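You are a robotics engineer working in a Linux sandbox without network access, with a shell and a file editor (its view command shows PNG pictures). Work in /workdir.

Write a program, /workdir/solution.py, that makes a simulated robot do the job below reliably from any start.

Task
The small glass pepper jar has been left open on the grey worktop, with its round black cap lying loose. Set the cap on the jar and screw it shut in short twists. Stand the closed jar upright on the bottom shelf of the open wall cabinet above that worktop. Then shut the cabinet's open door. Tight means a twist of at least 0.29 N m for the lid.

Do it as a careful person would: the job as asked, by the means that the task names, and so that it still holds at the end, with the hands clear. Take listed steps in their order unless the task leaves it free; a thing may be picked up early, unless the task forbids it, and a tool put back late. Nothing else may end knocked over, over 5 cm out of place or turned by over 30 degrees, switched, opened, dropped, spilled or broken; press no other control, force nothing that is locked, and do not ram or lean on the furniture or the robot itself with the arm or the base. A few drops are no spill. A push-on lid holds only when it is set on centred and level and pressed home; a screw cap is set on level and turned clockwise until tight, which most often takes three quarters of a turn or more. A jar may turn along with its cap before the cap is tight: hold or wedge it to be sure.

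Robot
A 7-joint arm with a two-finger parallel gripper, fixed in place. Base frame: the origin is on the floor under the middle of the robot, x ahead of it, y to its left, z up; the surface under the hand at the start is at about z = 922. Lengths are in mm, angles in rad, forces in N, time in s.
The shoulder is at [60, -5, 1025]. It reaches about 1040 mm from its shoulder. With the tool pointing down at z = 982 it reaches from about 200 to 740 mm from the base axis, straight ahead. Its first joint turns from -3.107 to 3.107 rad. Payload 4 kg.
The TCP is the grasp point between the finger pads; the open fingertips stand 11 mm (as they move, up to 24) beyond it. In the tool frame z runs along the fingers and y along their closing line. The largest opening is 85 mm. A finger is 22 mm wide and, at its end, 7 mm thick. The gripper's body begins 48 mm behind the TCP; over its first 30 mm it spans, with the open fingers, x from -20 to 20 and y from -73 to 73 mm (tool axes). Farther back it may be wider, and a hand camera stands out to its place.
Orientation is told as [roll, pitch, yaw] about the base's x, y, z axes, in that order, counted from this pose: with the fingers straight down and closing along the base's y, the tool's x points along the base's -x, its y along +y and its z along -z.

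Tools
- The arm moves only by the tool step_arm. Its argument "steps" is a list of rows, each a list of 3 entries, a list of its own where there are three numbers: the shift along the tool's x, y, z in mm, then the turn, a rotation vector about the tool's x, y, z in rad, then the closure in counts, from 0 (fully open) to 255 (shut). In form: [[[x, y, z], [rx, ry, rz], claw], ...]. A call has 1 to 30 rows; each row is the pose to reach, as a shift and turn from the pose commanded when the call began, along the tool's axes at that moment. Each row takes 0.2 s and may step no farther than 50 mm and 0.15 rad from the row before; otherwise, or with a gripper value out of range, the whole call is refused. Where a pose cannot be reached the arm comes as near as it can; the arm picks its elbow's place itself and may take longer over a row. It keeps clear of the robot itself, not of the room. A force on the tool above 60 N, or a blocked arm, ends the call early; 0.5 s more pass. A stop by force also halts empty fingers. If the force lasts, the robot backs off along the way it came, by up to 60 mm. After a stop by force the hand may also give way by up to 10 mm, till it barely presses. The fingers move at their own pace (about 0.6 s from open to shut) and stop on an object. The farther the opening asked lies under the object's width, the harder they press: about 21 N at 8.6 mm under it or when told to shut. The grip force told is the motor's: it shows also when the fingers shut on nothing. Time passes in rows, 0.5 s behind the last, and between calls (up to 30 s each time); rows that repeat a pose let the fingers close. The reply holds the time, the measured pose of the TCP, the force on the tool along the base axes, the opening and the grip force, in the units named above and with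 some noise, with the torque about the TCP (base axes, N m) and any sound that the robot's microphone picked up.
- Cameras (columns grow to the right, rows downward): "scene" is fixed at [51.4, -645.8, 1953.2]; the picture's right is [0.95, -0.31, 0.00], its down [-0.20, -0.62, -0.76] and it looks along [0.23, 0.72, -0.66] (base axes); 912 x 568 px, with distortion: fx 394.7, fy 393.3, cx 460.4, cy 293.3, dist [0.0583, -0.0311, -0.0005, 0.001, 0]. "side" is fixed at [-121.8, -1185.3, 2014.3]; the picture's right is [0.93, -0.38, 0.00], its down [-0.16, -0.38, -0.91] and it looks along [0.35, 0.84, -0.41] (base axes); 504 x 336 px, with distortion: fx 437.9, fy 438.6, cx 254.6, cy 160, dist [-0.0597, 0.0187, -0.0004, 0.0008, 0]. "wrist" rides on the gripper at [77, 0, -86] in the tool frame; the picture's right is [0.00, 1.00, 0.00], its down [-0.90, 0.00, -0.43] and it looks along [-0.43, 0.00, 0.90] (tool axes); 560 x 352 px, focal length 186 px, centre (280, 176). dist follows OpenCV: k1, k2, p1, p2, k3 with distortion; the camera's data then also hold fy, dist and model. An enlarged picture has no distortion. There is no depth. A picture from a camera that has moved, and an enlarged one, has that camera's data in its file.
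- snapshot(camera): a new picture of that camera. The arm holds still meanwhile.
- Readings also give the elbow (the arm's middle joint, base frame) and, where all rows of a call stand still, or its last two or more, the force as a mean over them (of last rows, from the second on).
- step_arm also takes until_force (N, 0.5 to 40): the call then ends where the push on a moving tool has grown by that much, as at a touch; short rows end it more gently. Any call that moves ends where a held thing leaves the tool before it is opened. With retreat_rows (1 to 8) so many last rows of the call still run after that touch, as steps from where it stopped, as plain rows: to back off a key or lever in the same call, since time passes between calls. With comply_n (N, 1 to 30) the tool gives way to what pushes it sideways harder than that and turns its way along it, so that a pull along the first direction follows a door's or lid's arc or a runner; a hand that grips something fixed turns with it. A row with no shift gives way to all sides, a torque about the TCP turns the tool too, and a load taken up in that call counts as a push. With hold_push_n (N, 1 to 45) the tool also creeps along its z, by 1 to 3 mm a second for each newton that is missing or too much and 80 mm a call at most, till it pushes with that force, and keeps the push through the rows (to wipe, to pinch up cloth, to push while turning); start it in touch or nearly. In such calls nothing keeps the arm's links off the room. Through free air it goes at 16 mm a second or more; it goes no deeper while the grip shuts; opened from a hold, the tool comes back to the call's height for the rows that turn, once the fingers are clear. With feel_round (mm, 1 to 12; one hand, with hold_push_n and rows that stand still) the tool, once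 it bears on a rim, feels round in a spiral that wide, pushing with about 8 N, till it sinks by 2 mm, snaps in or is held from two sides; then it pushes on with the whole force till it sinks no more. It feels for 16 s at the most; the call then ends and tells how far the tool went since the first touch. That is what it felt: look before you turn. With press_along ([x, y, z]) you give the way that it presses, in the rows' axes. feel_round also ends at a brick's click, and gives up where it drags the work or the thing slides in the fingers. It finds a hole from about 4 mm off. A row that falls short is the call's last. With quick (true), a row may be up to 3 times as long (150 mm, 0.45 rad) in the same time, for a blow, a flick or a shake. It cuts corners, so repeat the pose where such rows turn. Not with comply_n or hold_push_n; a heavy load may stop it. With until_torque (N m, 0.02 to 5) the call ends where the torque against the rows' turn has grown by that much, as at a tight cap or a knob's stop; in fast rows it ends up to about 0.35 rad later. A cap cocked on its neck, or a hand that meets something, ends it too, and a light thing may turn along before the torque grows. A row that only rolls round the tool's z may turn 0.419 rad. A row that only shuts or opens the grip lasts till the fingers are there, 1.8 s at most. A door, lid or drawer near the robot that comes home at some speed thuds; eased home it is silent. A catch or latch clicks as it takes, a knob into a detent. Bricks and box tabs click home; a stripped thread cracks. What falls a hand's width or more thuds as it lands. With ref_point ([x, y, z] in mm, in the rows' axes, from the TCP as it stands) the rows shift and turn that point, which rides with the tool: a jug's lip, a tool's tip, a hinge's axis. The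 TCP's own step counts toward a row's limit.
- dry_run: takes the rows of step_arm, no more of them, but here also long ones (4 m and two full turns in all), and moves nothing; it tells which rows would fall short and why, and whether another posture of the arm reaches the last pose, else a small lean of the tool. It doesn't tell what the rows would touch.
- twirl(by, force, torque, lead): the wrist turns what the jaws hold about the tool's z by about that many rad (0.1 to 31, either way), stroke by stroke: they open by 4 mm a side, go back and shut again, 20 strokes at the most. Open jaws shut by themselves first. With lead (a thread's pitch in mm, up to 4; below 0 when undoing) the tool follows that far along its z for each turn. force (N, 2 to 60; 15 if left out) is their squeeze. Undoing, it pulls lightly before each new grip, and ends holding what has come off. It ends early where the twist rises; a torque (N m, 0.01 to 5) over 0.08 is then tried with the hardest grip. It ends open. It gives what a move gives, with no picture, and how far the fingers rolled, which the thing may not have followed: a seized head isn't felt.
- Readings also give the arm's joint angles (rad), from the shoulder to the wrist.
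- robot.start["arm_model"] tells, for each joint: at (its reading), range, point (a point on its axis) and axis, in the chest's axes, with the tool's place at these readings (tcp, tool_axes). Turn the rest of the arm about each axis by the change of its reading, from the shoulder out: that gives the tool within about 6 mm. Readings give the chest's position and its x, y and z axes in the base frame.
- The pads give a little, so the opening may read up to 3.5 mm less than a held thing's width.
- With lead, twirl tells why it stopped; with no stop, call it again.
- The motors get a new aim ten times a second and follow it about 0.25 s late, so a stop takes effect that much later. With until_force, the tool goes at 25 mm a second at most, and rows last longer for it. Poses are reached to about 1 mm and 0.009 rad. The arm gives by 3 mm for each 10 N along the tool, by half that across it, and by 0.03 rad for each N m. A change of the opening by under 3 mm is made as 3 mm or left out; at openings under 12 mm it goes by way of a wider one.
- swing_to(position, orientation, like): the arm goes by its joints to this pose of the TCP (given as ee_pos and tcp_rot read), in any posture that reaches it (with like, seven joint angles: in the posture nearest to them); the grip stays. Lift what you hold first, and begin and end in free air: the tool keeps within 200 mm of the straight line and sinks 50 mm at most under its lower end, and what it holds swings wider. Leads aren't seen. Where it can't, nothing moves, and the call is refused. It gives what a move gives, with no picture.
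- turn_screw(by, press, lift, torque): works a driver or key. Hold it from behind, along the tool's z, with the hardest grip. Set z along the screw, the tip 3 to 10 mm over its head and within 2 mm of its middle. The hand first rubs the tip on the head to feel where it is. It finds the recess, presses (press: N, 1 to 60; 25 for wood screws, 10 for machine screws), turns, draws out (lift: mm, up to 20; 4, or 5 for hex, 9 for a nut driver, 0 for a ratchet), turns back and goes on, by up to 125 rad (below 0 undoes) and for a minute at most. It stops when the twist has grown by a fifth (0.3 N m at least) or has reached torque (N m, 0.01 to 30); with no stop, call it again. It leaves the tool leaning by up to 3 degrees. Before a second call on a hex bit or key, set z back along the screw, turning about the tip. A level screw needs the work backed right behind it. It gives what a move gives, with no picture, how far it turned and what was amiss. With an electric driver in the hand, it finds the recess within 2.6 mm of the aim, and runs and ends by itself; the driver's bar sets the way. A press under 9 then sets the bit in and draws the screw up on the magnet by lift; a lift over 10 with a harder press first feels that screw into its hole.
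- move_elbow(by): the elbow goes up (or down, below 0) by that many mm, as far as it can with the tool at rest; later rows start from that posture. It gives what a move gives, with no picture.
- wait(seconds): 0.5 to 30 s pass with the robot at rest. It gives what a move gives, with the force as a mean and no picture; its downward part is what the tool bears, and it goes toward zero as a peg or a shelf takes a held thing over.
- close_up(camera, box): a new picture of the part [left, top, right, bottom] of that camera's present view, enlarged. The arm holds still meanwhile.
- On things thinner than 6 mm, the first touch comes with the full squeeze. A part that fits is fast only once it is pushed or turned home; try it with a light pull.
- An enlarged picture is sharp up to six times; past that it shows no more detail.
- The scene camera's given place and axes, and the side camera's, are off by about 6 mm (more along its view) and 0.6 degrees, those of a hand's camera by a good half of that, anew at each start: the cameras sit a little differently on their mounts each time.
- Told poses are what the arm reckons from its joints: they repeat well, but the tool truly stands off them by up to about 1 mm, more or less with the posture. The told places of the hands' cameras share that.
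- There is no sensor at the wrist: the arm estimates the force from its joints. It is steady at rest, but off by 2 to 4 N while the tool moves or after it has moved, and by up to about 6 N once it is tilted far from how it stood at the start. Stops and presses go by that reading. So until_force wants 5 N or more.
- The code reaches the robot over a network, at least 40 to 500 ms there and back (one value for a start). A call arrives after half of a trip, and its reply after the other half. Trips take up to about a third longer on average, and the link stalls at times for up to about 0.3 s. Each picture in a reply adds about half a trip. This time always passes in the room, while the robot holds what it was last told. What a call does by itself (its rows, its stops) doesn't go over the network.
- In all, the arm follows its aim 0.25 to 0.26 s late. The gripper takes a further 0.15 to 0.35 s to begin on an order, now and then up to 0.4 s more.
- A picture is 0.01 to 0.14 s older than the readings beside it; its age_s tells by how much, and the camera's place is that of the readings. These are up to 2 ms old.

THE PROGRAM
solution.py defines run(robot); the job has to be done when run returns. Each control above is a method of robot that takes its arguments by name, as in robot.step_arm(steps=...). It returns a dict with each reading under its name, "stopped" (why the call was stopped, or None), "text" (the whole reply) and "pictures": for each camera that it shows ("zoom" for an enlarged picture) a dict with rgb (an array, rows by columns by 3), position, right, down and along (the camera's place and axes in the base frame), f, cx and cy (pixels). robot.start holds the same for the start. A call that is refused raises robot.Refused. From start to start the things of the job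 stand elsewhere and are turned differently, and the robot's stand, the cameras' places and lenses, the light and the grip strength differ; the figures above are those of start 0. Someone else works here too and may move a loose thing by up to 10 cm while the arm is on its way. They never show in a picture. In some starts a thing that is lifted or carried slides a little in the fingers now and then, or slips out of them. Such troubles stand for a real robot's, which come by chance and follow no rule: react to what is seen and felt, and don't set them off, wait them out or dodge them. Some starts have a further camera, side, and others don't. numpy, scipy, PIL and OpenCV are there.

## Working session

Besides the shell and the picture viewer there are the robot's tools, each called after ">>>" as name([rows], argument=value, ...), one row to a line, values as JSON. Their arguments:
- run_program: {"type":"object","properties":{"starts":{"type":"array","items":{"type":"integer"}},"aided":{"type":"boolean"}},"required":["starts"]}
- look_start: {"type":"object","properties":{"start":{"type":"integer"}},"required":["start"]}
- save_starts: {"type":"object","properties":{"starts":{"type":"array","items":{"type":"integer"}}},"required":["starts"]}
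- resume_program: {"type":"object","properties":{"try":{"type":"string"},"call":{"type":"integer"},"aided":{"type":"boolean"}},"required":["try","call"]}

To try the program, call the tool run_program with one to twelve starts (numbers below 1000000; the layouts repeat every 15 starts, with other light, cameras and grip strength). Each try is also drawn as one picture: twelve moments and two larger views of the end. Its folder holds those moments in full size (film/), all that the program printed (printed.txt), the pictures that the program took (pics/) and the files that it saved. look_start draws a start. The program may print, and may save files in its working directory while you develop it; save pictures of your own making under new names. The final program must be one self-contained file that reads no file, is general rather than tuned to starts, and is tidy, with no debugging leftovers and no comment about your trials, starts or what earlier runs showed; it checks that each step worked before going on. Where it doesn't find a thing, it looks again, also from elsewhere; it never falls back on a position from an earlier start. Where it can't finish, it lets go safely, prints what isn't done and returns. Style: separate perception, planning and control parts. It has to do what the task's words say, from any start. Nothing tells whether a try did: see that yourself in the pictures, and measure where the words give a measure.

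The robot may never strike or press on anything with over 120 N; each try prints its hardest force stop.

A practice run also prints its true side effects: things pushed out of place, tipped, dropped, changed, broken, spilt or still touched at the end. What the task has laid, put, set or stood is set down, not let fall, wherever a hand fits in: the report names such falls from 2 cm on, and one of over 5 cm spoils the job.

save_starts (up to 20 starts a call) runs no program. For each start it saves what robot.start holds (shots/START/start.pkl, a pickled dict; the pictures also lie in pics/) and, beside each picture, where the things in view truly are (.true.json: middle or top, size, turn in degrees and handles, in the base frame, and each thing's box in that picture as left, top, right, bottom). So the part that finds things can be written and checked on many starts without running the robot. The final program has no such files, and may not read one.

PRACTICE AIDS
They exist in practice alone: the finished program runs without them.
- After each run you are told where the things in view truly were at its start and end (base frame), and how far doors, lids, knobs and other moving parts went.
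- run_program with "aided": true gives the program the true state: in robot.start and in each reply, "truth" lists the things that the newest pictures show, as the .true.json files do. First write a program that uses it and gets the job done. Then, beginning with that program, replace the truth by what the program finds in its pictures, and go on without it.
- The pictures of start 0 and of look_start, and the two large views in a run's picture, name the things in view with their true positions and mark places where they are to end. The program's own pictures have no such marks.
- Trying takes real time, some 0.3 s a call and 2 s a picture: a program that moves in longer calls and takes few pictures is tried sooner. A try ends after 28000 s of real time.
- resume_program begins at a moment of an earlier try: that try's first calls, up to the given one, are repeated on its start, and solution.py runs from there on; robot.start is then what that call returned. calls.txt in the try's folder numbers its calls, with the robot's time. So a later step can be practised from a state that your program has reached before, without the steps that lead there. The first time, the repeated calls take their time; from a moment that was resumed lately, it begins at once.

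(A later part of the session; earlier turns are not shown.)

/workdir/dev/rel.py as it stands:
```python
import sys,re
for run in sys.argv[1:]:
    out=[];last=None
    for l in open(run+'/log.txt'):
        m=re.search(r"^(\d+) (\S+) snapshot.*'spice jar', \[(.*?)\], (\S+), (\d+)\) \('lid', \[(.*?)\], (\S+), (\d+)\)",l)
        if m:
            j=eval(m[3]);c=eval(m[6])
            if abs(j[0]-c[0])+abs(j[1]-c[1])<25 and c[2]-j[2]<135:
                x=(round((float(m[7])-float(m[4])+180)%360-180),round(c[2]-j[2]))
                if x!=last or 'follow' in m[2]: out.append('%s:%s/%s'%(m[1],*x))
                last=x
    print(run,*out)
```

```bash
cd /workdir && for s in 106 107 109 110 111 112 113 114; do echo "=== $s"; grep -E "^# +(held|hook|Trouble|palm|door|handle|on shelf|twists)|^# Trouble" runs/030_start$s/log.txt | cut -c1-150 | sed -e 's/^# *//' -e 's/twists \[.*\] /tw /' | awk '{printf "%s | ", substr($0,1,62)} END {print ""}'; python3 dev/rel.py runs/030_start$s; done
```

```text
=== 106
held [ 1.04  0.08 22.65] 0.99 1.0 | held [ 1.07  0.22 21.96] 1.0 1.0 | hook True 1034.7 [ 0.04  0.   23.31] | palm at 977.7 [-1.7 -1.1  0.6] | tw 0.25375000000000003 -0.0325 [ 2.2 -1.2 55.1] | palm at 977.6 [ 0.1 -1.3 -1.5] | tw 0.26875 -0.0325 [ 1.3 -4.  56. ] | palm at 977.5 [ 1.2 -1.4  0.4] | tw 0.22749999999999998 -0.0325 [ 3.  -1.8 54.5] | palm at 977.3 [ 0.5 -0.2  0.1] | tw 0.28125 -0.0325 [ 1.6 -1.2 55.8] | held [-59.53   0.93   8.29] 0.99 0.64 | held [-59.55   0.7    8.1 ] 0.99 0.64 | held [-59.75   1.28   8.76] 0.94 0.78 | on shelf 0.8557167192296691 | door True 1.0581597846751145 1 | handle 0.809153299108339 | 
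runs/030_start106 38:145/119 75:-98/45 102:-110/45 129:-111/45 156:-111/45 187:-111/45 195:-110/45 198:-111/45
=== 107
held [ 0.86  0.49 22.7 ] 0.94 0.94 | held [ 1.49 -0.4  15.28] 0.81 0.96 | hook True 1028.6 [ 0.63  0.   16.58] | palm at 979.2 [ 0.3 -0.6  0.4] | tw 0.26125 0.06125000000000001 [-2.3  0.5 55.2] | palm at 978.9 [ 0.4  0.9 -1. ] | tw 0.23374999999999996 0.06125000000000001 [ 0.3 -1.6 55.4] | palm at 979.1 [-1.   0.2 -0.1] | tw 0.19374999999999998 0.06125000000000001 [-0.4  2.7 55.6] | palm at 979.0 [-0.8  0.9  0.5] | tw 0.15999999999999998 0.06125000000000001 [ 1.2 -1.1 55.9] | Trouble: stopped in row 4: the held thing left the tool; the c | Trouble: the jar is not in sight | Trouble: the jar is not in sight | Trouble: the jar is not in sight | Trouble: the jar is not in sight | Trouble: the jar is not in sight | 
runs/030_start107 38:39/126 75:156/45 102:144/45 129:142/45 156:143/45 186:142/45
=== 109
held [ 0.55 -0.75 22.32] 0.71 0.98 | held [ 1.18  0.1  22.26] 1.0 1.0 | hook True 1034.6 [ 0.63  0.   23.93] | palm at 977.9 [0.4 0.8 2. ] | tw 0.14 0.007499999999999997 [-2.6  0.  54.6] | palm at 977.5 [-1.3  1.1  3.2] | tw 0.2875 0.007499999999999997 [-1.2  0.1 54.6] | palm at 977.5 [-0.5  0.   0.8] | tw 0.28625 0.007499999999999997 [-1.8  1.2 56.9] | palm at 977.6 [-1.1  1.1  1.6] | tw 0.31375 0.007499999999999997 [ 0.5 -0.8 54. ] | held [-55.64  -3.4    6.26] 0.72 0.24 | Trouble: stopped in row 1: the held thing left the tool; the c | held [-61.47  -0.01  15.47] 0.97 0.94 | held [-61.19  -0.55  14.47] 0.97 0.98 | held [-60.6   -0.76  13.94] 0.91 0.98 | on shelf 0.7629185508498383 | door True -1.5844791899074404 1 | handle 0.8148565564036897 | 
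runs/030_start109 39:-57/120 76:91/45 103:48/45 130:48/45 157:48/45 188:48/45 193:47/45 209:47/45 220:47/44 225:47/45
=== 110
held [ 1.48 -0.23 22.21] 0.98 1.0 | held [ 1.95 -0.63 21.27] 0.83 0.93 | hook True 1034.4 [ 0.47  0.   23.06] | palm at 977.6 [-0.5  1.4  2.2] | tw 0.2675 -0.048749999999999995 [-1.2 -1.4 54.7] | palm at 977.4 [0.5 1.  3.3] | tw 0.3425 -0.048749999999999995 [-2.3 -1.2 54.5] | held [-58.48   0.2    8.24] 1.0 0.82 | held [-57.61   0.52   7.94] 0.99 0.82 | held [-58.3    1.01   7.56] 0.97 0.82 | on shelf 0.8729983041122804 | door True 1.8716090577074738 1 | handle 0.8173556857483814 | 
runs/030_start110 41:-98/120 78:27/45 105:6/45 135:6/45
=== 111
held [ 1.88 -0.92 22.78] 0.74 0.98 | held [ 2.29 -0.5  21.98] 0.91 1.0 | hook True 1034.6 [ 0.41  0.   23.2 ] | palm at 977.3 [0.1 0.  0.9] | tw 0.26875 0.03 [-1.6 -0.4 53.9] | palm at 977.4 [0.5 0.4 1.1] | tw 0.35750000000000004 0.03 [-0.6  0.7 55. ] | Trouble: stopped in row 4: the held thing left the tool; the c | held [-58.44  -0.65   6.76] 0.99 0.66 | held [-58.22  -0.68   6.32] 0.99 0.64 | held [-61.21  -0.47   8.02] 0.95 0.64 | on shelf 0.8195025228742192 | door True -1.7085640741216408 1 | handle 0.7423496582107492 | 
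runs/030_start111 41:140/120 78:-103/45 105:-116/45 136:-116/45 152:-116/45 163:-115/45
=== 112
held [ 1.16 -0.35 22.05] 0.92 0.98 | held [ 1.39 -0.35 21.71] 0.9 0.96 | hook True 1034.8 [ 0.24  0.   23.66] | palm at 978.4 [ 1.1 -0.8  1.9] | tw 0.24875000000000003 -0.035 [-0.4 -0.6 58.1] | palm at 978.2 [ 1.4 -0.2  0.1] | tw 0.28875 -0.035 [-1.8 -1.2 55.8] | palm at 978.2 [ 0.2 -0.8  0.2] | tw 0.25 -0.035 [ 0.8  2.5 54.5] | palm at 978.1 [-2.2  0.9  0.8] | tw 0.22499999999999998 -0.035 [ 1.4 -0.6 56.2] | held [-59.5   -0.68  13.75] 0.89 0.98 | held [-59.36  -0.12  13.73] 1.0 0.98 | held [-58.7   -0.18  12.14] 0.93 1.0 | on shelf 0.8324090417858186 | door True 1.866995761594445 1 | handle 0.7196295927111729 | 
runs/030_start112 39:-124/120 76:-9/45 103:-23/45 130:-23/45 157:-23/45 188:-23/45 193:-23/44 196:-23/45
=== 113
held [ 1.12 -0.46 22.92] 0.93 0.94 | held [ 2.28 -1.01 20.92] 0.75 0.5 | hook True 1035.1 [ 1.16  0.   21.99] | palm at 977.6 [0.6 0.2 0. ] | tw 0.3275 -0.10625 [-1.9  0.3 56.1] | palm at 977.5 [-1.6  0.7  2.3] | tw 0.36750000000000005 -0.10625 [ 0.6 -1.2 55.3] | held [-60.48  -0.9   14.49] 0.97 0.9 | held [-60.2   -0.67  14.02] 0.99 1.0 | held [-60.    -0.49  12.69] 0.93 0.82 | on shelf 0.8038194861516208 | door True 1.2871361252084053 1 | handle 0.8124612240232677 | 
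runs/030_start113 39:116/119 76:-122/45 103:-140/45 134:-140/45 139:-140/44 145:-141/45
=== 114
held [ 1.25  0.36 21.89] 0.98 0.98 | held [ 1.11 -0.21 21.86] 0.87 0.93 | hook True 1034.0 [-0.14  0.   23.97] | palm at 977.3 [1.9 1.3 2.4] | tw 0.29874999999999996 -0.1 [ 0.1  1.6 54.6] | palm at 976.9 [ 0.3 -0.6  2.9] | tw 0.3225 -0.1 [ 0.4  1.8 52.8] | held [-59.39  -0.31  14.22] 0.99 1.0 | held [-61.07   0.11  13.14] 0.99 1.0 | held [-60.9   -0.09  11.85] 0.99 1.0 | on shelf 0.7957065824127519 | door True -2.8334565895227444 1 | handle 0.8373936882426067 | 
runs/030_start114 37:148/120 74:-84/45 101:-108/45 132:-108/45 137:-108/44 143:-108/45
```

```bash
cd /workdir && for s in 107 109 111; do echo "=== $s"; grep -B7 -A9 -m1 "^# Trouble" runs/030_start$s/log.txt | sed -e 's/ q \[[^]]*\]//' -e 's/want \[[^]]*\]//' -e 's/ M \[[^]]*\]//' | cut -c1-230; done
```

```text
=== 107
186 follow_jar/look/look snapshot wrist ('spice jar', [533.0, -261.0, 972.0], 126.0, 0) ('lid', [533.0, -261.0, 1017.0], -92.0, 0) 90.0
#     spot 2 0.9
187 follow_jar/locate_jar/look_closer close_up wrist ('spice jar', [533.0, -261.0, 972.0], 126.0, 0) ('lid', [533.0, -261.0, 1017.0], -92.0, 0) 90.0
#   jar [ 529.41 -262.33  922.  ] 0.59
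188 shelve_jar/take_jar/move t 286.4 p [529.7, -262.8, 983.7] F [-0.6, 2.7, -1.3] w 85.1 0.1  
189 shelve_jar/take_jar/grip t 288.7 p [529.1, -262.5, 983.9] F [-1.1, 3.0, -0.9] w 42.9 36.6  mean force: [-1.08, 2.86, -0.99]
190 next_step/shelve_jar/move t 290.4 p [529.4, -261.0, 1044.6] F [-1.1, 3.9, -1.2] w 31.8 0.0  stopped in row 4: the held thing left the tool; the commanded pose is now the measured one
# Trouble: stopped in row 4: the held thing left the tool; the commanded pose is now the measured one
191 withdraw/feel t 291.9 p [530.0, -260.7, 1042.1] F [0.0, 2.8, 1.3] w 0.0 27.0  stopped in row 4: the force on the tool changed by as much as was asked; the commanded pose now lies on the ro
192 withdraw/grip t 293.8 p [529.0, -260.4, 1042.4] F [0.0, 4.7, 2.6] w 85.1 0.6  mean force: [-0.05, 3.61, 2.63]
193 withdraw/move t 295.6 p [455.4, -266.9, 1066.5] F [0.0, 2.6, -1.7] w 84.7 0.0  
194 withdraw/move t 296.8 p [455.1, -266.8, 1106.4] F [-2.2, 3.4, -1.9] w 84.7 0.0  
195 swing/swing_part/swing t 300.4 p [420.7, -381.8, 1176.8] F [0.1, 1.9, -1.0] w 84.7 0.1  
196 swing/swing_part/swing t 304.1 p [338.4, -143.9, 1200.1] F [-0.1, 2.0, -1.0] w 84.7 0.0  
197 survey/look/look snapshot wrist ('spice jar', [475.0, -209.0, 944.0], 34.0, 90) ('lid', [450.0, -172.0, 944.0], -146.0, 90) 90.0
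#     spot 2 0.54
#   survey None None [671.18 293.27   0.  ] 1.3010426069826053e-18 1.5882496193148399
=== 109
190 shelve_jar/take_jar/move t 271.4 p [540.8, -296.5, 983.3] F [0.8, 0.2, 2.9] w 84.7 0.0  
191 shelve_jar/take_jar/grip t 274.0 p [540.5, -296.5, 983.5] F [0.8, 0.3, 2.9] w 42.3 44.0  mean force: [0.81, 0.26, 2.92]
192 next_step/shelve_jar/move t 275.5 p [543.7, -294.8, 1045.0] F [1.6, 0.3, 2.0] w 39.7 2.0  
193 shelve_jar/look/look snapshot wrist ('spice jar', [546.0, -296.0, 972.0], -143.0, 1) ('lid', [545.0, -297.0, 1017.0], -96.0, 1) 90.0
194 shelve_jar/held/look_closer close_up wrist ('spice jar', [548.0, -296.0, 972.0], -143.0, 1) ('lid', [549.0, -296.0, 1017.0], -96.0, 1) 90.0
#   held [-55.64  -3.4    6.26] 0.72 0.24
195 next_step/shelve_jar/move t 276.7 p [543.7, -294.8, 1044.7] F [0.9, 0.0, 1.4] w 0.0 35.4  stopped in row 1: the held thing left the tool; the commanded pose is now the measured one
# Trouble: stopped in row 1: the held thing left the tool; the commanded pose is now the measured one
196 withdraw/grip t 278.4 p [543.7, -294.9, 1044.8] F [0.8, -0.1, 1.4] w 84.7 0.1  mean force: [0.91, -0.1, 1.36]
197 withdraw/move t 280.1 p [470.2, -298.4, 1069.7] F [0.6, -0.1, 1.3] w 84.7 0.1  
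198 withdraw/move t 281.2 p [470.2, -298.3, 1106.8] F [1.2, 1.0, 2.5] w 84.7 0.0  
199 swing/swing_part/swing t 286.0 p [398.6, -441.9, 1106.1] F [1.6, -0.9, 1.2] w 84.7 0.1  
200 swing/swing_part/swing t 289.0 p [303.7, -493.4, 1156.3] F [0.5, 0.0, -0.1] w 84.7 0.1  
201 swing/swing_part/swing t 292.0 p [258.4, -356.5, 1151.8] F [0.0, 0.1, 1.2] w 84.7 0.0  
202 swing/swing_part/swing t 293.6 p [242.0, -305.6, 1200.0] F [1.6, 0.6, 1.0] w 84.7 0.1  
203 survey/look/look snapshot wrist ('spice jar', [547.0, -295.0, 972.0], -143.0, 0) ('lid', [547.0, -295.0, 1017.0], -96.0, 0) 90.0
#     spot 2 0.84
=== 111
136 follow_jar/look/look snapshot wrist ('spice jar', [543.0, -280.0, 972.0], 135.0, 0) ('lid', [543.0, -280.0, 1017.0], 19.0, 0) 90.0
#     spot 2 0.92
137 follow_jar/locate_jar/look_closer close_up wrist ('spice jar', [543.0, -280.0, 972.0], 135.0, 0) ('lid', [543.0, -280.0, 1017.0], 19.0, 0) 90.0
#   jar [ 538.26 -279.88  922.  ] 0.7
138 shelve_jar/take_jar/move t 225.1 p [538.2, -279.3, 983.8] F [-0.3, -0.9, -1.0] w 85.2 0.1  
139 shelve_jar/take_jar/grip t 227.5 p [538.3, -279.7, 984.0] F [-0.7, -1.0, -0.4] w 42.0 32.4  mean force: [-0.54, -1.28, -0.59]
140 next_step/shelve_jar/move t 229.7 p [541.0, -278.5, 1043.1] F [-0.1, -0.7, -0.4] w 14.5 2.7  stopped in row 4: the held thing left the tool; the commanded pose is now the measured one
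# Trouble: stopped in row 4: the held thing left the tool; the commanded pose is now the measured one
141 withdraw/grip t 232.4 p [540.7, -278.7, 1044.3] F [-0.5, -0.1, -0.5] w 85.2 0.1  mean force: [0.03, -0.58, -0.49]
142 withdraw/move t 234.1 p [466.2, -284.0, 1066.8] F [1.1, 0.0, -1.2] w 85.2 0.1  
143 withdraw/move t 235.2 p [466.7, -283.9, 1107.8] F [0.7, -1.2, -1.5] w 85.2 0.0  
144 swing/swing_part/swing t 238.8 p [418.2, -537.3, 1166.5] F [0.6, -0.6, -0.8] w 85.2 0.1  
145 swing/swing_part/swing t 242.3 p [357.7, -524.0, 1158.1] F [-1.5, -0.2, -1.1] w 85.2 0.1  
146 swing/swing_part/swing t 245.8 p [442.4, -234.9, 1200.7] F [-0.3, -0.4, -1.5] w 85.2 0.0  
147 survey/look/look snapshot wrist ('spice jar', [546.0, -276.0, 972.0], 138.0, 0) ('lid', [546.0, -276.0, 1017.0], 22.0, 0) 90.0
#     spot 2 0.84
#   survey [ 545.43 -276.61] None [774.46 196.41   0.  ] -0.004285714285714285 1.7802358370342162
```

```bash
cd /workdir && wc -l src/*.py && cat dev/mk.sh && cat src/p0_common.py && cat src/p3_control.py
```

```text
  116 src/p0_common.py
   80 src/p1a_view.py
   87 src/p1b_kitchen.py
  112 src/p1c_things.py
  130 src/p1d_eyes.py
  388 src/p2_planning.py
   97 src/p3_control.py
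  315 src/p4_job.py
 1325 total
cd /workdir
case $1 in
aided) cat src/p0_common.py src/p2_planning.py src/p3_control.py dev/truth_eyes.py src/p4_job.py dev/aid.py $2 > solution.py;;
dev) cat src/p[0-9]*.py dev/aid.py $2 > solution.py;;
final) cat src/p[0-9]*.py > solution.py;;
esac
python3 -c "import solution"; date
"""Cap the pepper jar, stand it in the wall cabinet and shut the cabinet's door.

The file has four parts: geometry, perception, planning and control. Lengths are in mm, angles
in rad. The furniture is described in a kitchen frame (origin under the hinge of the open door,
x into the cabinet, y to the left); where that frame lies, and where the jar and the cap are,
is found in the pictures.
"""
from collections import namedtuple
from functools import cached_property

import cv2
import numpy as np
from scipy import ndimage, optimize
from scipy.sparse import csr_matrix
from scipy.sparse.csgraph import dijkstra
from scipy.spatial.distance import cdist
from scipy.spatial.transform import Rotation

# ======================================================================================
# Geometry
# ======================================================================================

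WORKTOP_Z = 922.0
WORKTOP_FRONT, WORKTOP_BACK, WORKTOP_LEFT, WORKTOP_RIGHT = -345.0, 290.0, 8.0, -1175.0
CABINET_Z, SHELF_Z, SHELF_FRONT = 1368.0, 1382.0, 38.0
DOOR_WIDTH, DOOR_THICKNESS, DOOR_TOP = 554.0, 18.0, 2128.0

JAR_RADIUS, JAR_HEIGHT = 21.5, 100.0
CAP_RADIUS, CAP_HEIGHT = 19.5, 18.0
CLOSED_HEIGHT = 104.0
PALM_DEPTH = 49.0
CAP_IN_HAND = np.array([0.0, 0.0, 24.0])

UP = np.array([0.0, 0.0, 1.0])
TOOL_AT_ZERO = np.diag([-1.0, 1.0, -1.0])

Pose = namedtuple("Pose", "pos rot")


class Trouble(Exception):
    """A step did not work."""


def turn(vector):
    return Rotation.from_rotvec(vector).as_matrix()


def turn_between(rot_a, rot_b):
    """Rotation vector from one orientation to another, in the axes of the first."""
    return Rotation.from_matrix(rot_a.T @ rot_b).as_rotvec()


def heading(angle):
    return np.array([np.cos(angle), np.sin(angle), 0.0])


def bearing(vector):
    return float(np.arctan2(vector[1], vector[0]))


def at_height(place, z):
    return np.array([place[0], place[1], z], float)


def tool_rot(azimuth, dip):
    """Fingers toward the azimuth and dipped below level, closing sideways, camera on top."""
    ahead = heading(azimuth)
    z = np.cos(dip) * ahead - np.sin(dip) * UP
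    x = np.sin(dip) * ahead + np.cos(dip) * UP
    return np.column_stack([x, np.cross(z, x), z])


def top_down(place, z, azimuth):
    return Pose(at_height(place, z), tool_rot(azimuth, np.pi / 2))


def shifted(pose, shift):
    return Pose(pose.pos + shift, pose.rot)


def between(start, goal, share):
    return Pose(start.pos + share * (goal.pos - start.pos),
                start.rot @ turn(share * turn_between(start.rot, goal.rot)))


def straight_line(start, goal, step, angle_step):
    """Evenly spaced poses after the start, up to the goal."""
    shift, spin = goal.pos - start.pos, turn_between(start.rot, goal.rot)
    count = int(max(np.linalg.norm(shift) / step, np.linalg.norm(spin) / angle_step)) + 1
    return [between(start, goal, k / count) for k in range(1, count + 1)]


class Kitchen:
    """Where the kitchen frame lies in the base frame, and how far the door stands open."""

    def __init__(self, x, y, yaw, door=np.pi / 2):
        self.door = door
        self.place(x, y, yaw)

    def place(self, x, y, yaw):
        self.origin, self.yaw, self.rot = np.array([x, y, 0.0]), yaw, turn(yaw * UP)

    def to_base(self, points):
        return np.asarray(points, float) @ self.rot.T + self.origin

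    def from_base(self, points):
        return (np.asarray(points, float) - self.origin) @ self.rot


def door_points(angle, points):
    """Kitchen coordinates of points given as (from the hinge, out of the outer face, z)."""
    along = [-np.sin(angle), -np.cos(angle), 0.0]
    out = [-np.cos(angle), np.sin(angle), 0.0]
    return np.asarray(points, float) @ np.array([along, out, UP])


# ======================================================================================
# Control
# ======================================================================================

OPEN, WIDE_OF_CAP, SHUT = 0, 75, 255
TOUCH = 6.0


class Hand:
    """The robot's controls, in terms of poses in the base frame."""

    def __init__(self, robot):
        self.robot, self.reading, self.claw = robot, robot.start, OPEN
        self.aim, self.clicks = self.pose, 0

    @property
    def pose(self):
        rot = Rotation.from_euler("xyz", self.reading["tcp_rot"]).as_matrix() @ TOOL_AT_ZERO
        return Pose(np.array(self.reading["ee_pos"], float), rot)

    @property
    def posture(self):
        return np.array(self.reading["joint angles"], float)

    @property
    def width(self):
        return self.reading["gripper_width"]

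    @property
    def force(self):
        return np.array(self.reading["ft_force"], float)

    def step(self, rows, **options):
        """Run rows of (shift, turn) in the tool's axes. Tells whether an asked stop came."""
        steps = [[list(map(float, shift)), list(map(float, spin)), self.claw] for shift, spin in rows]
        self.reading = self.robot.step_arm(steps=steps, **options)
        why = self.reading["stopped"]
        self.clicks += "click" in self.reading["text"]
        shift, spin = rows[-1]
        aim = Pose(self.aim.pos + self.aim.rot @ shift, self.aim.rot @ turn(spin))
        trust = 1.0 if why or np.linalg.norm(self.pose.pos - aim.pos) > 2.5 else 0.2
        self.aim = between(aim, self.pose, trust)
        if why and "asked" not in why:
            raise Trouble(why)
        return bool(why)

    def through(self, poses, **options):
        here = self.aim
        return self.step([(here.rot.T @ (pose.pos - here.pos), turn_between(here.rot, pose.rot))
                          for pose in poses], **options)

    def move(self, goal, pace=45.0):
        """Go straight to a pose, starting and ending gently. The pace is in mm a row."""
        here = self.aim
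        shift, spin = goal.pos - here.pos, turn_between(here.rot, goal.rot)
        count = int(1.5 * max(np.linalg.norm(shift) / pace, np.linalg.norm(spin) / 0.14)) + 1
        share = np.arange(1, count + 1) / count
        poses = [between(here, goal, k ** 2 * (3 - 2 * k)) for k in share]
        for first in range(0, count, 30):
            self.through(poses[first:first + 30])

    def settle(self, goal):
        """Go to a pose and correct what is left of the error."""
        self.move(goal)
        for _ in range(3):
            if (np.linalg.norm(self.aim.pos - goal.pos) < 0.3
                    and np.linalg.norm(turn_between(self.aim.rot, goal.rot)) < 0.005):
                break
            self.move(goal)

    def feel(self, shift, force=TOUCH, pace=3.0):
        """Go slowly by a shift until something is touched. Tells whether it was."""
        here = self.aim
        pace = max(pace, np.linalg.norm(shift) / 29)
        return self.through(straight_line(here, shifted(here, shift), pace, 1), until_force=force)

    def grip(self, claw):
        self.claw = claw
        self.step([(np.zeros(3), np.zeros(3))] * 2)

    def holds(self, radius):
        return abs(self.width - (2 * radius - 0.5)) < 3.0

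    def swing(self, posture, pose):
        angles = Rotation.from_matrix(pose.rot @ TOOL_AT_ZERO).as_euler("xyz")
        self.reading = self.robot.swing_to(position=pose.pos.tolist(), orientation=angles.tolist(),
                                           like=posture.tolist())
        self.aim = between(pose, self.pose, 0.3)
        if self.reading["stopped"] or np.linalg.norm(self.pose.pos - pose.pos) > 15:
            raise Trouble(self.reading["stopped"] or "a swing fell short")

    def move_elbow(self, by):
        self.reading = self.robot.move_elbow(by=float(by))
        if self.reading["stopped"]:
            raise Trouble(self.reading["stopped"])
```

```bash
cd /workdir && cat src/p4_job.py
```

```text
TIGHT = 0.29
HOLD_DOWN = 55.0
RIM_Z = WORKTOP_Z + JAR_HEIGHT
STILL = (np.zeros(3), np.zeros(3))


class Job:
    """The steps of the job. Each raises Trouble if it finds that it did not work."""

    def __init__(self, robot):
        self.hand, self.eyes = Hand(robot), Eyes(robot)
        self.arm = Kinematics(robot.start)
        self.kitchen = self.eyes.find_kitchen(self.hand.width)
        self.planner = Planner(self.arm, self.kitchen)
        self.jar = self.cap = None
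        self.twist = 0.0
        self.capped = self.screwed = self.tight = self.shelved = self.door_shut = False

    # ---- getting about

    def look(self):
        return self.eyes.look(self.hand.width)

    def radial(self, place):
        return bearing(place - self.arm.shoulder[:2])

    def swing_part(self, goal, halvings=2):
        """One straight swing of the joints. If it is refused: its halves, and at last rows."""
        start = self.hand.posture
        try:
            self.hand.swing(goal, self.arm.pose(goal))
        except self.hand.robot.Refused:
            if halvings:
                self.swing_part((start + goal) / 2, halvings - 1)
                self.swing_part(goal, halvings - 1)
            else:
                self.hand.move(self.arm.pose(goal))

    def swing(self, goal):
        """Take the empty hand to a posture along a free route, anew if the arm strays from it."""
        for _ in range(5):
            for posture in in_parts([self.hand.posture] + self.planner.route(self.hand.posture, goal)):
                self.swing_part(posture)
                if np.abs(self.hand.posture - posture).max() > 0.4:
                    break
            else:
                return
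        raise Trouble("the arm does not keep to its route")

    def begin(self, options, things=(), doors=None):
        """Choose one of these lists of poses and go to its first pose."""
        poses, posture = self.planner.choose(options, self.hand.posture, things, doors)
        self.swing(self.planner.raise_elbow(posture[None], poses[0], things)[0][0])
        drop = self.arm.elbow_room(np.array([posture, self.hand.posture])) @ [1, -1]
        if drop < -15:
            self.hand.move_elbow(drop)
        return poses

    def withdraw(self):
        """Set down what the hand holds, let go, and back out to where the arm can swing."""
        hand = self.hand
        if hand.claw == SHUT and hand.width > 25:
            hand.feel(-(hand.pose.pos[2] - WORKTOP_Z - 22) * UP)
        hand.grip(OPEN)
        pose = hand.pose
        if pose.pos[2] < RIM_Z + HOVER:
            back = shifted(pose, -75 * pose.rot[:, 2] + 10 * UP)
            hand.move(back, 25)
            hand.move(Pose(at_height(back.pos, max(back.pos[2], RIM_Z + HOVER)), back.rot))

    # ---- the jar

    @property
    def jar_shape(self):
        return CLOSED_JAR if self.capped else OPEN_JAR

    def survey(self):
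        """Find the jar and the cap, from one viewpoint after another."""
        jar = cap = None
        for y, dip in SURVEYS:
            self.begin([[survey_pose(self.kitchen, y, dip)]])
            view = self.look()
            self.eyes.refine_kitchen(view)
            seen = self.eyes.spot(view, self.jar_shape)
            jar = jar if seen is None else seen
            if cap is None and not self.screwed:
                cap = self.eyes.spot(view, CAP, jar=jar)
                self.capped = cap is None and seen is not None and bool(self.eyes.cap_on_jar(view, jar))
            print("  survey", jar, cap, self.kitchen.origin, self.kitchen.yaw, self.kitchen.door)
            if jar is not None and (self.capped or cap is not None):
                self.jar, self.cap = jar, cap
                return
        raise Trouble("the jar was not found" if jar is None else "the cap was not found")

    def follow_jar(self, leeway=25.0):
        """Look at the jar again for its exact place."""
        before, self.jar = self.jar, self.eyes.locate_jar(self.look(), self.jar_shape, self.jar)
        if np.linalg.norm(self.jar - before) > leeway:
            raise Trouble("the jar has moved")

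    def take_jar(self, approach):
        hand = self.hand
        hand.move(approach[1])
        self.follow_jar()
        hand.move(Pose(at_height(self.jar, approach[2].pos[2]), approach[2].rot), 20)
        hand.grip(SHUT)
        if not hand.holds(JAR_RADIUS):
            raise Trouble("the jar is not in the fingers")

    def bring_jar(self):
        """Move the jar, just over the worktop, to where it can be capped from above."""
        hand = self.hand
        things = [] if self.capped else [(self.cap, CAP_RADIUS, CAP_HEIGHT)]
        spots = work_spots(self.planner, self.jar, self.cap)
        poses = self.begin(carry_options(self.planner, self.jar, spots), things)
        self.take_jar(poses[:3])
        hand.move(shifted(hand.pose, 7 * UP), 5)
        hand.move(shifted(poses[3], 7 * UP), 20)
        if not hand.feel(-16 * UP, pace=1.5):
            raise Trouble("the jar did not touch the worktop")
        self.jar = hand.pose.pos[:2]
        hand.grip(OPEN)
        hand.move(poses[4], 25)
        hand.move(poses[5])

    # ---- the cap

    def held_cap(self, view):
        tool = self.hand.pose
        return self.eyes.held(view, CAP, tool.pos + tool.rot @ CAP_IN_HAND, tool)

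    def take_cap(self):
        hand = self.hand
        top, grip = WORKTOP_Z + CAP_HEIGHT, WORKTOP_Z + CAP_IN_HAND[2]
        options = [[top_down(self.cap, z, self.radial(self.cap) + aside) for z in (top + HOVER + 30, grip)]
                   for aside in (0, 0.7, -0.7, 1.4, -1.4)]
        poses = self.begin(options, [(self.jar, JAR_RADIUS, JAR_HEIGHT)])
        azimuth, views = bearing(poses[0].rot[:, 0]), []
        calibration = [] if self.eyes.calibrated else [(HOVER, 1.5), (HOVER, -1.5)]
        for height, aside in [(HOVER + 30, 0), *calibration, (45, 0)]:
            hand.move(top_down(self.cap, top + height, azimuth + aside))
            before, self.cap = self.cap, self.eyes.locate_cap(self.look(), self.cap, self.jar, views)
            if np.linalg.norm(self.cap - before) > 20:
                raise Trouble("the cap has moved")
        hand.claw = WIDE_OF_CAP
        hand.settle(top_down(self.cap, grip, azimuth))
        hand.grip(SHUT)
        if not hand.holds(CAP_RADIUS):
            raise Trouble("the cap is not in the fingers")

    def set_cap_on(self):
        """Carry the cap over the neck, see how it has slid in the fingers, and hook it on."""
        hand = self.hand
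        as_taken = self.held_cap(self.look())
        hand.move(Pose(at_height(self.cap, RIM_Z + 65), hand.pose.rot), 30)
        for _ in range(4):
            azimuth = self.radial(self.jar) + 0.5
            hand.move(top_down(self.jar - 10 * heading(azimuth)[:2], RIM_Z + HOVER, azimuth), 30)
            view = self.look()
            mouth = CAP_IN_HAND + (self.held_cap(view) - as_taken) * [1, 0, 1]
            before, self.jar = self.jar, self.eyes.locate_jar(view, OPEN_JAR, self.jar)
            if np.linalg.norm(self.jar - before) > 15:
                if working_room(self.planner, self.jar[None], self.cap)[0] < -15:
                    raise Trouble("the jar has moved")
                continue
            poses = hooking_poses(self.jar, azimuth, mouth)
            hand.settle(poses[0])
            touched = hand.through(poses[1:], until_force=10) or hand.feel(-20 * UP, pace=2)
            print("  hook", touched, hand.pose.pos[2], mouth)
            if hand.pose.pos[2] - mouth[2] < RIM_Z - 7:
                self.capped = True
                return
            hand.move(shifted(hand.pose, 25 * UP), 10)
        raise Trouble("the cap does not sit on the neck")

    def put_cap_on(self):
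        """Take the cap and set it on the neck. If that fails, it is brought back over its place."""
        hand = self.hand
        self.take_cap()
        try:
            self.set_cap_on()
        except Trouble:
            if hand.holds(CAP_RADIUS) and hand.pose.pos[2] > RIM_Z:
                for place in (hand.pose.pos, self.cap):
                    hand.move(Pose(at_height(place, RIM_Z + HOVER), hand.pose.rot), 25)
            raise
        self.cap = None

    def spin_cap_down(self):
        """Short twists with the fingers, with a light push, till the jar turns along."""
        hand = self.hand
        azimuth, height = self.radial(self.jar) + 0.55, WORKTOP_Z + CLOSED_HEIGHT + 7
        if hand.claw != SHUT:
            self.begin([[top_down(self.jar, z, azimuth) for z in (RIM_Z + HOVER, height)]])
            self.follow_jar()
        for _ in range(4):
            if hand.claw != SHUT:
                hand.claw = WIDE_OF_CAP
                hand.settle(top_down(self.jar, height, azimuth))
                hand.grip(SHUT)
                if not hand.holds(CAP_RADIUS):
                    raise Trouble("the cap is not in the fingers")
            hand.step([(np.zeros(3), [0, 0, 0.14 * max(k, 0)]) for k in range(-1, 9)], hold_push_n=10)
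            hand.grip(WIDE_OF_CAP)
        hand.claw, self.screwed = OPEN, True
        hand.move(top_down(self.jar, RIM_Z + HOVER, azimuth))

    def palm_twist(self, push, spin, count):
        """Turn the hand in small steps, level and with a steady push. Gives the twists felt."""
        hand, twists = self.hand, []
        for _ in range(count):
            rot = hand.pose.rot
            shift = np.zeros(3)
            if push:
                shift = 0.06 * rot.T @ at_height(hand.force, 0)
                shift[2] += np.clip(0.3 * (push - hand.force[2]), -3, 3.5)
            hand.step([(shift, 0.7 * rot.T @ np.cross(rot[:, 2], -UP) + [0, 0, spin])])
            twists.append(hand.reading["moment"][2])
        return np.array(twists)

    def tighten_cap(self):
        """Press the jar to the worktop with the palm on its cap, and twist till the jar slips."""
        hand = self.hand
        azimuth = self.radial(self.jar) + 0.5
        self.begin([[top_down(self.jar, RIM_Z + HOVER, azimuth),
                     top_down(self.jar, RIM_Z - PALM_DEPTH, azimuth)]])
        idle = self.palm_twist(0, 0.08, 11)[3:].mean()
        for stroke in range(4):
            hand.move(top_down(self.jar, RIM_Z + HOVER, azimuth))
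            self.follow_jar()
            hand.settle(top_down(self.jar, WORKTOP_Z + CLOSED_HEIGHT - PALM_DEPTH + 7, azimuth))
            if not hand.feel(-14 * UP):
                raise Trouble("the palm did not touch the cap")
            print("  palm at", hand.pose.pos[2], hand.force)
            self.palm_twist(HOLD_DOWN, 0, 9)
            twists = self.palm_twist(HOLD_DOWN, 0.08, 11) - idle
            print("  twists", twists, twists[3:].mean(), idle, hand.force)
            hand.step([([0, 0, -9.0 * k], np.zeros(3)) for k in range(1, 7)])
            hand.move(Pose(at_height(self.jar, RIM_Z + HOVER), hand.pose.rot))
            self.twist = max(self.twist, np.convolve(twists, np.ones(5) / 5, "valid").max())
            if stroke and self.twist > TIGHT + 0.03:
                break
        self.tight = True

    # ---- the cabinet

    def shelve_jar(self):
        hand, inward = self.hand, heading(self.kitchen.yaw)
        poses = self.begin(shelving_options(self.planner, self.jar))
        self.take_jar(poses[:3])
        base = hand.pose.rot.T @ (-GRIP_HEIGHT * UP)
        for pose in poses[3:6]:
            hand.move(pose, 30)
            self.eyes.held(self.look(), CLOSED_JAR, hand.pose.pos + hand.pose.rot @ base, hand.pose)
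        if not hand.feel(-40 * UP, pace=2):
            raise Trouble("the jar did not touch the shelf")
        hand.grip(OPEN)
        self.shelved = self.planner.worktop_empty = True
        hand.move(shifted(hand.pose, -90 * inward), 25)
        self.eyes.jar_on_shelf(self.look(), poses[-1].pos)
        hand.move(shifted(poses[4], -20 * inward))

    def shut_door(self):
        hand, kitchen = self.hand, self.kitchen
        angles = list(np.linspace(kitchen.door, 0, 10))
        reaches = (390, 340, 290)
        options = [door_path(kitchen, angles, reach) for reach in reaches]
        hand.grip(SHUT)
        poses = self.begin(options, doors=angles[:1] * 2 + angles)
        reach = reaches[[option is poses for option in options].index(True)]
        hand.move(poses[1], 30)
        hand.move(door_pose(kitchen, angles[0], 20, reach), 15)
        for part in np.split(np.linspace(kitchen.door, 0.06, 72), 3):
            hand.through([door_pose(kitchen, angle, 0, reach) for angle in part])
        for force in (10, 20, 40):
            touched = hand.feel(45 * heading(kitchen.yaw), force, 2)
            ajar = (poses[-1].pos - hand.pose.pos) @ heading(kitchen.yaw)
            print("  door", touched, ajar, hand.clicks)
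            if touched and hand.clicks:
                self.door_shut = True
                break
        hand.move(door_pose(kitchen, 0, 90, reach))
        self.eyes.door_is_shut(self.look())

    def next_step(self):
        """Do what comes next, going by what is done so far."""
        if self.shelved:
            return self.shut_door()
        if self.jar is None:
            return self.survey()
        if self.tight:
            return self.shelve_jar()
        if working_room(self.planner, self.jar[None], self.cap)[0] < (-15 if self.capped else 0):
            return self.bring_jar()
        if self.screwed:
            return self.tighten_cap()
        if not self.capped:
            self.put_cap_on()
        return self.spin_cap_down()


def run(robot):
    job = Job(robot)
    troubles = 0
    while not job.door_shut and troubles < 6:
        try:
            job.next_step()
        except Trouble as trouble:
            troubles += 1
            print("Trouble:", trouble)
            if job.shelved: break
            job.withdraw()
            job.jar = None
```

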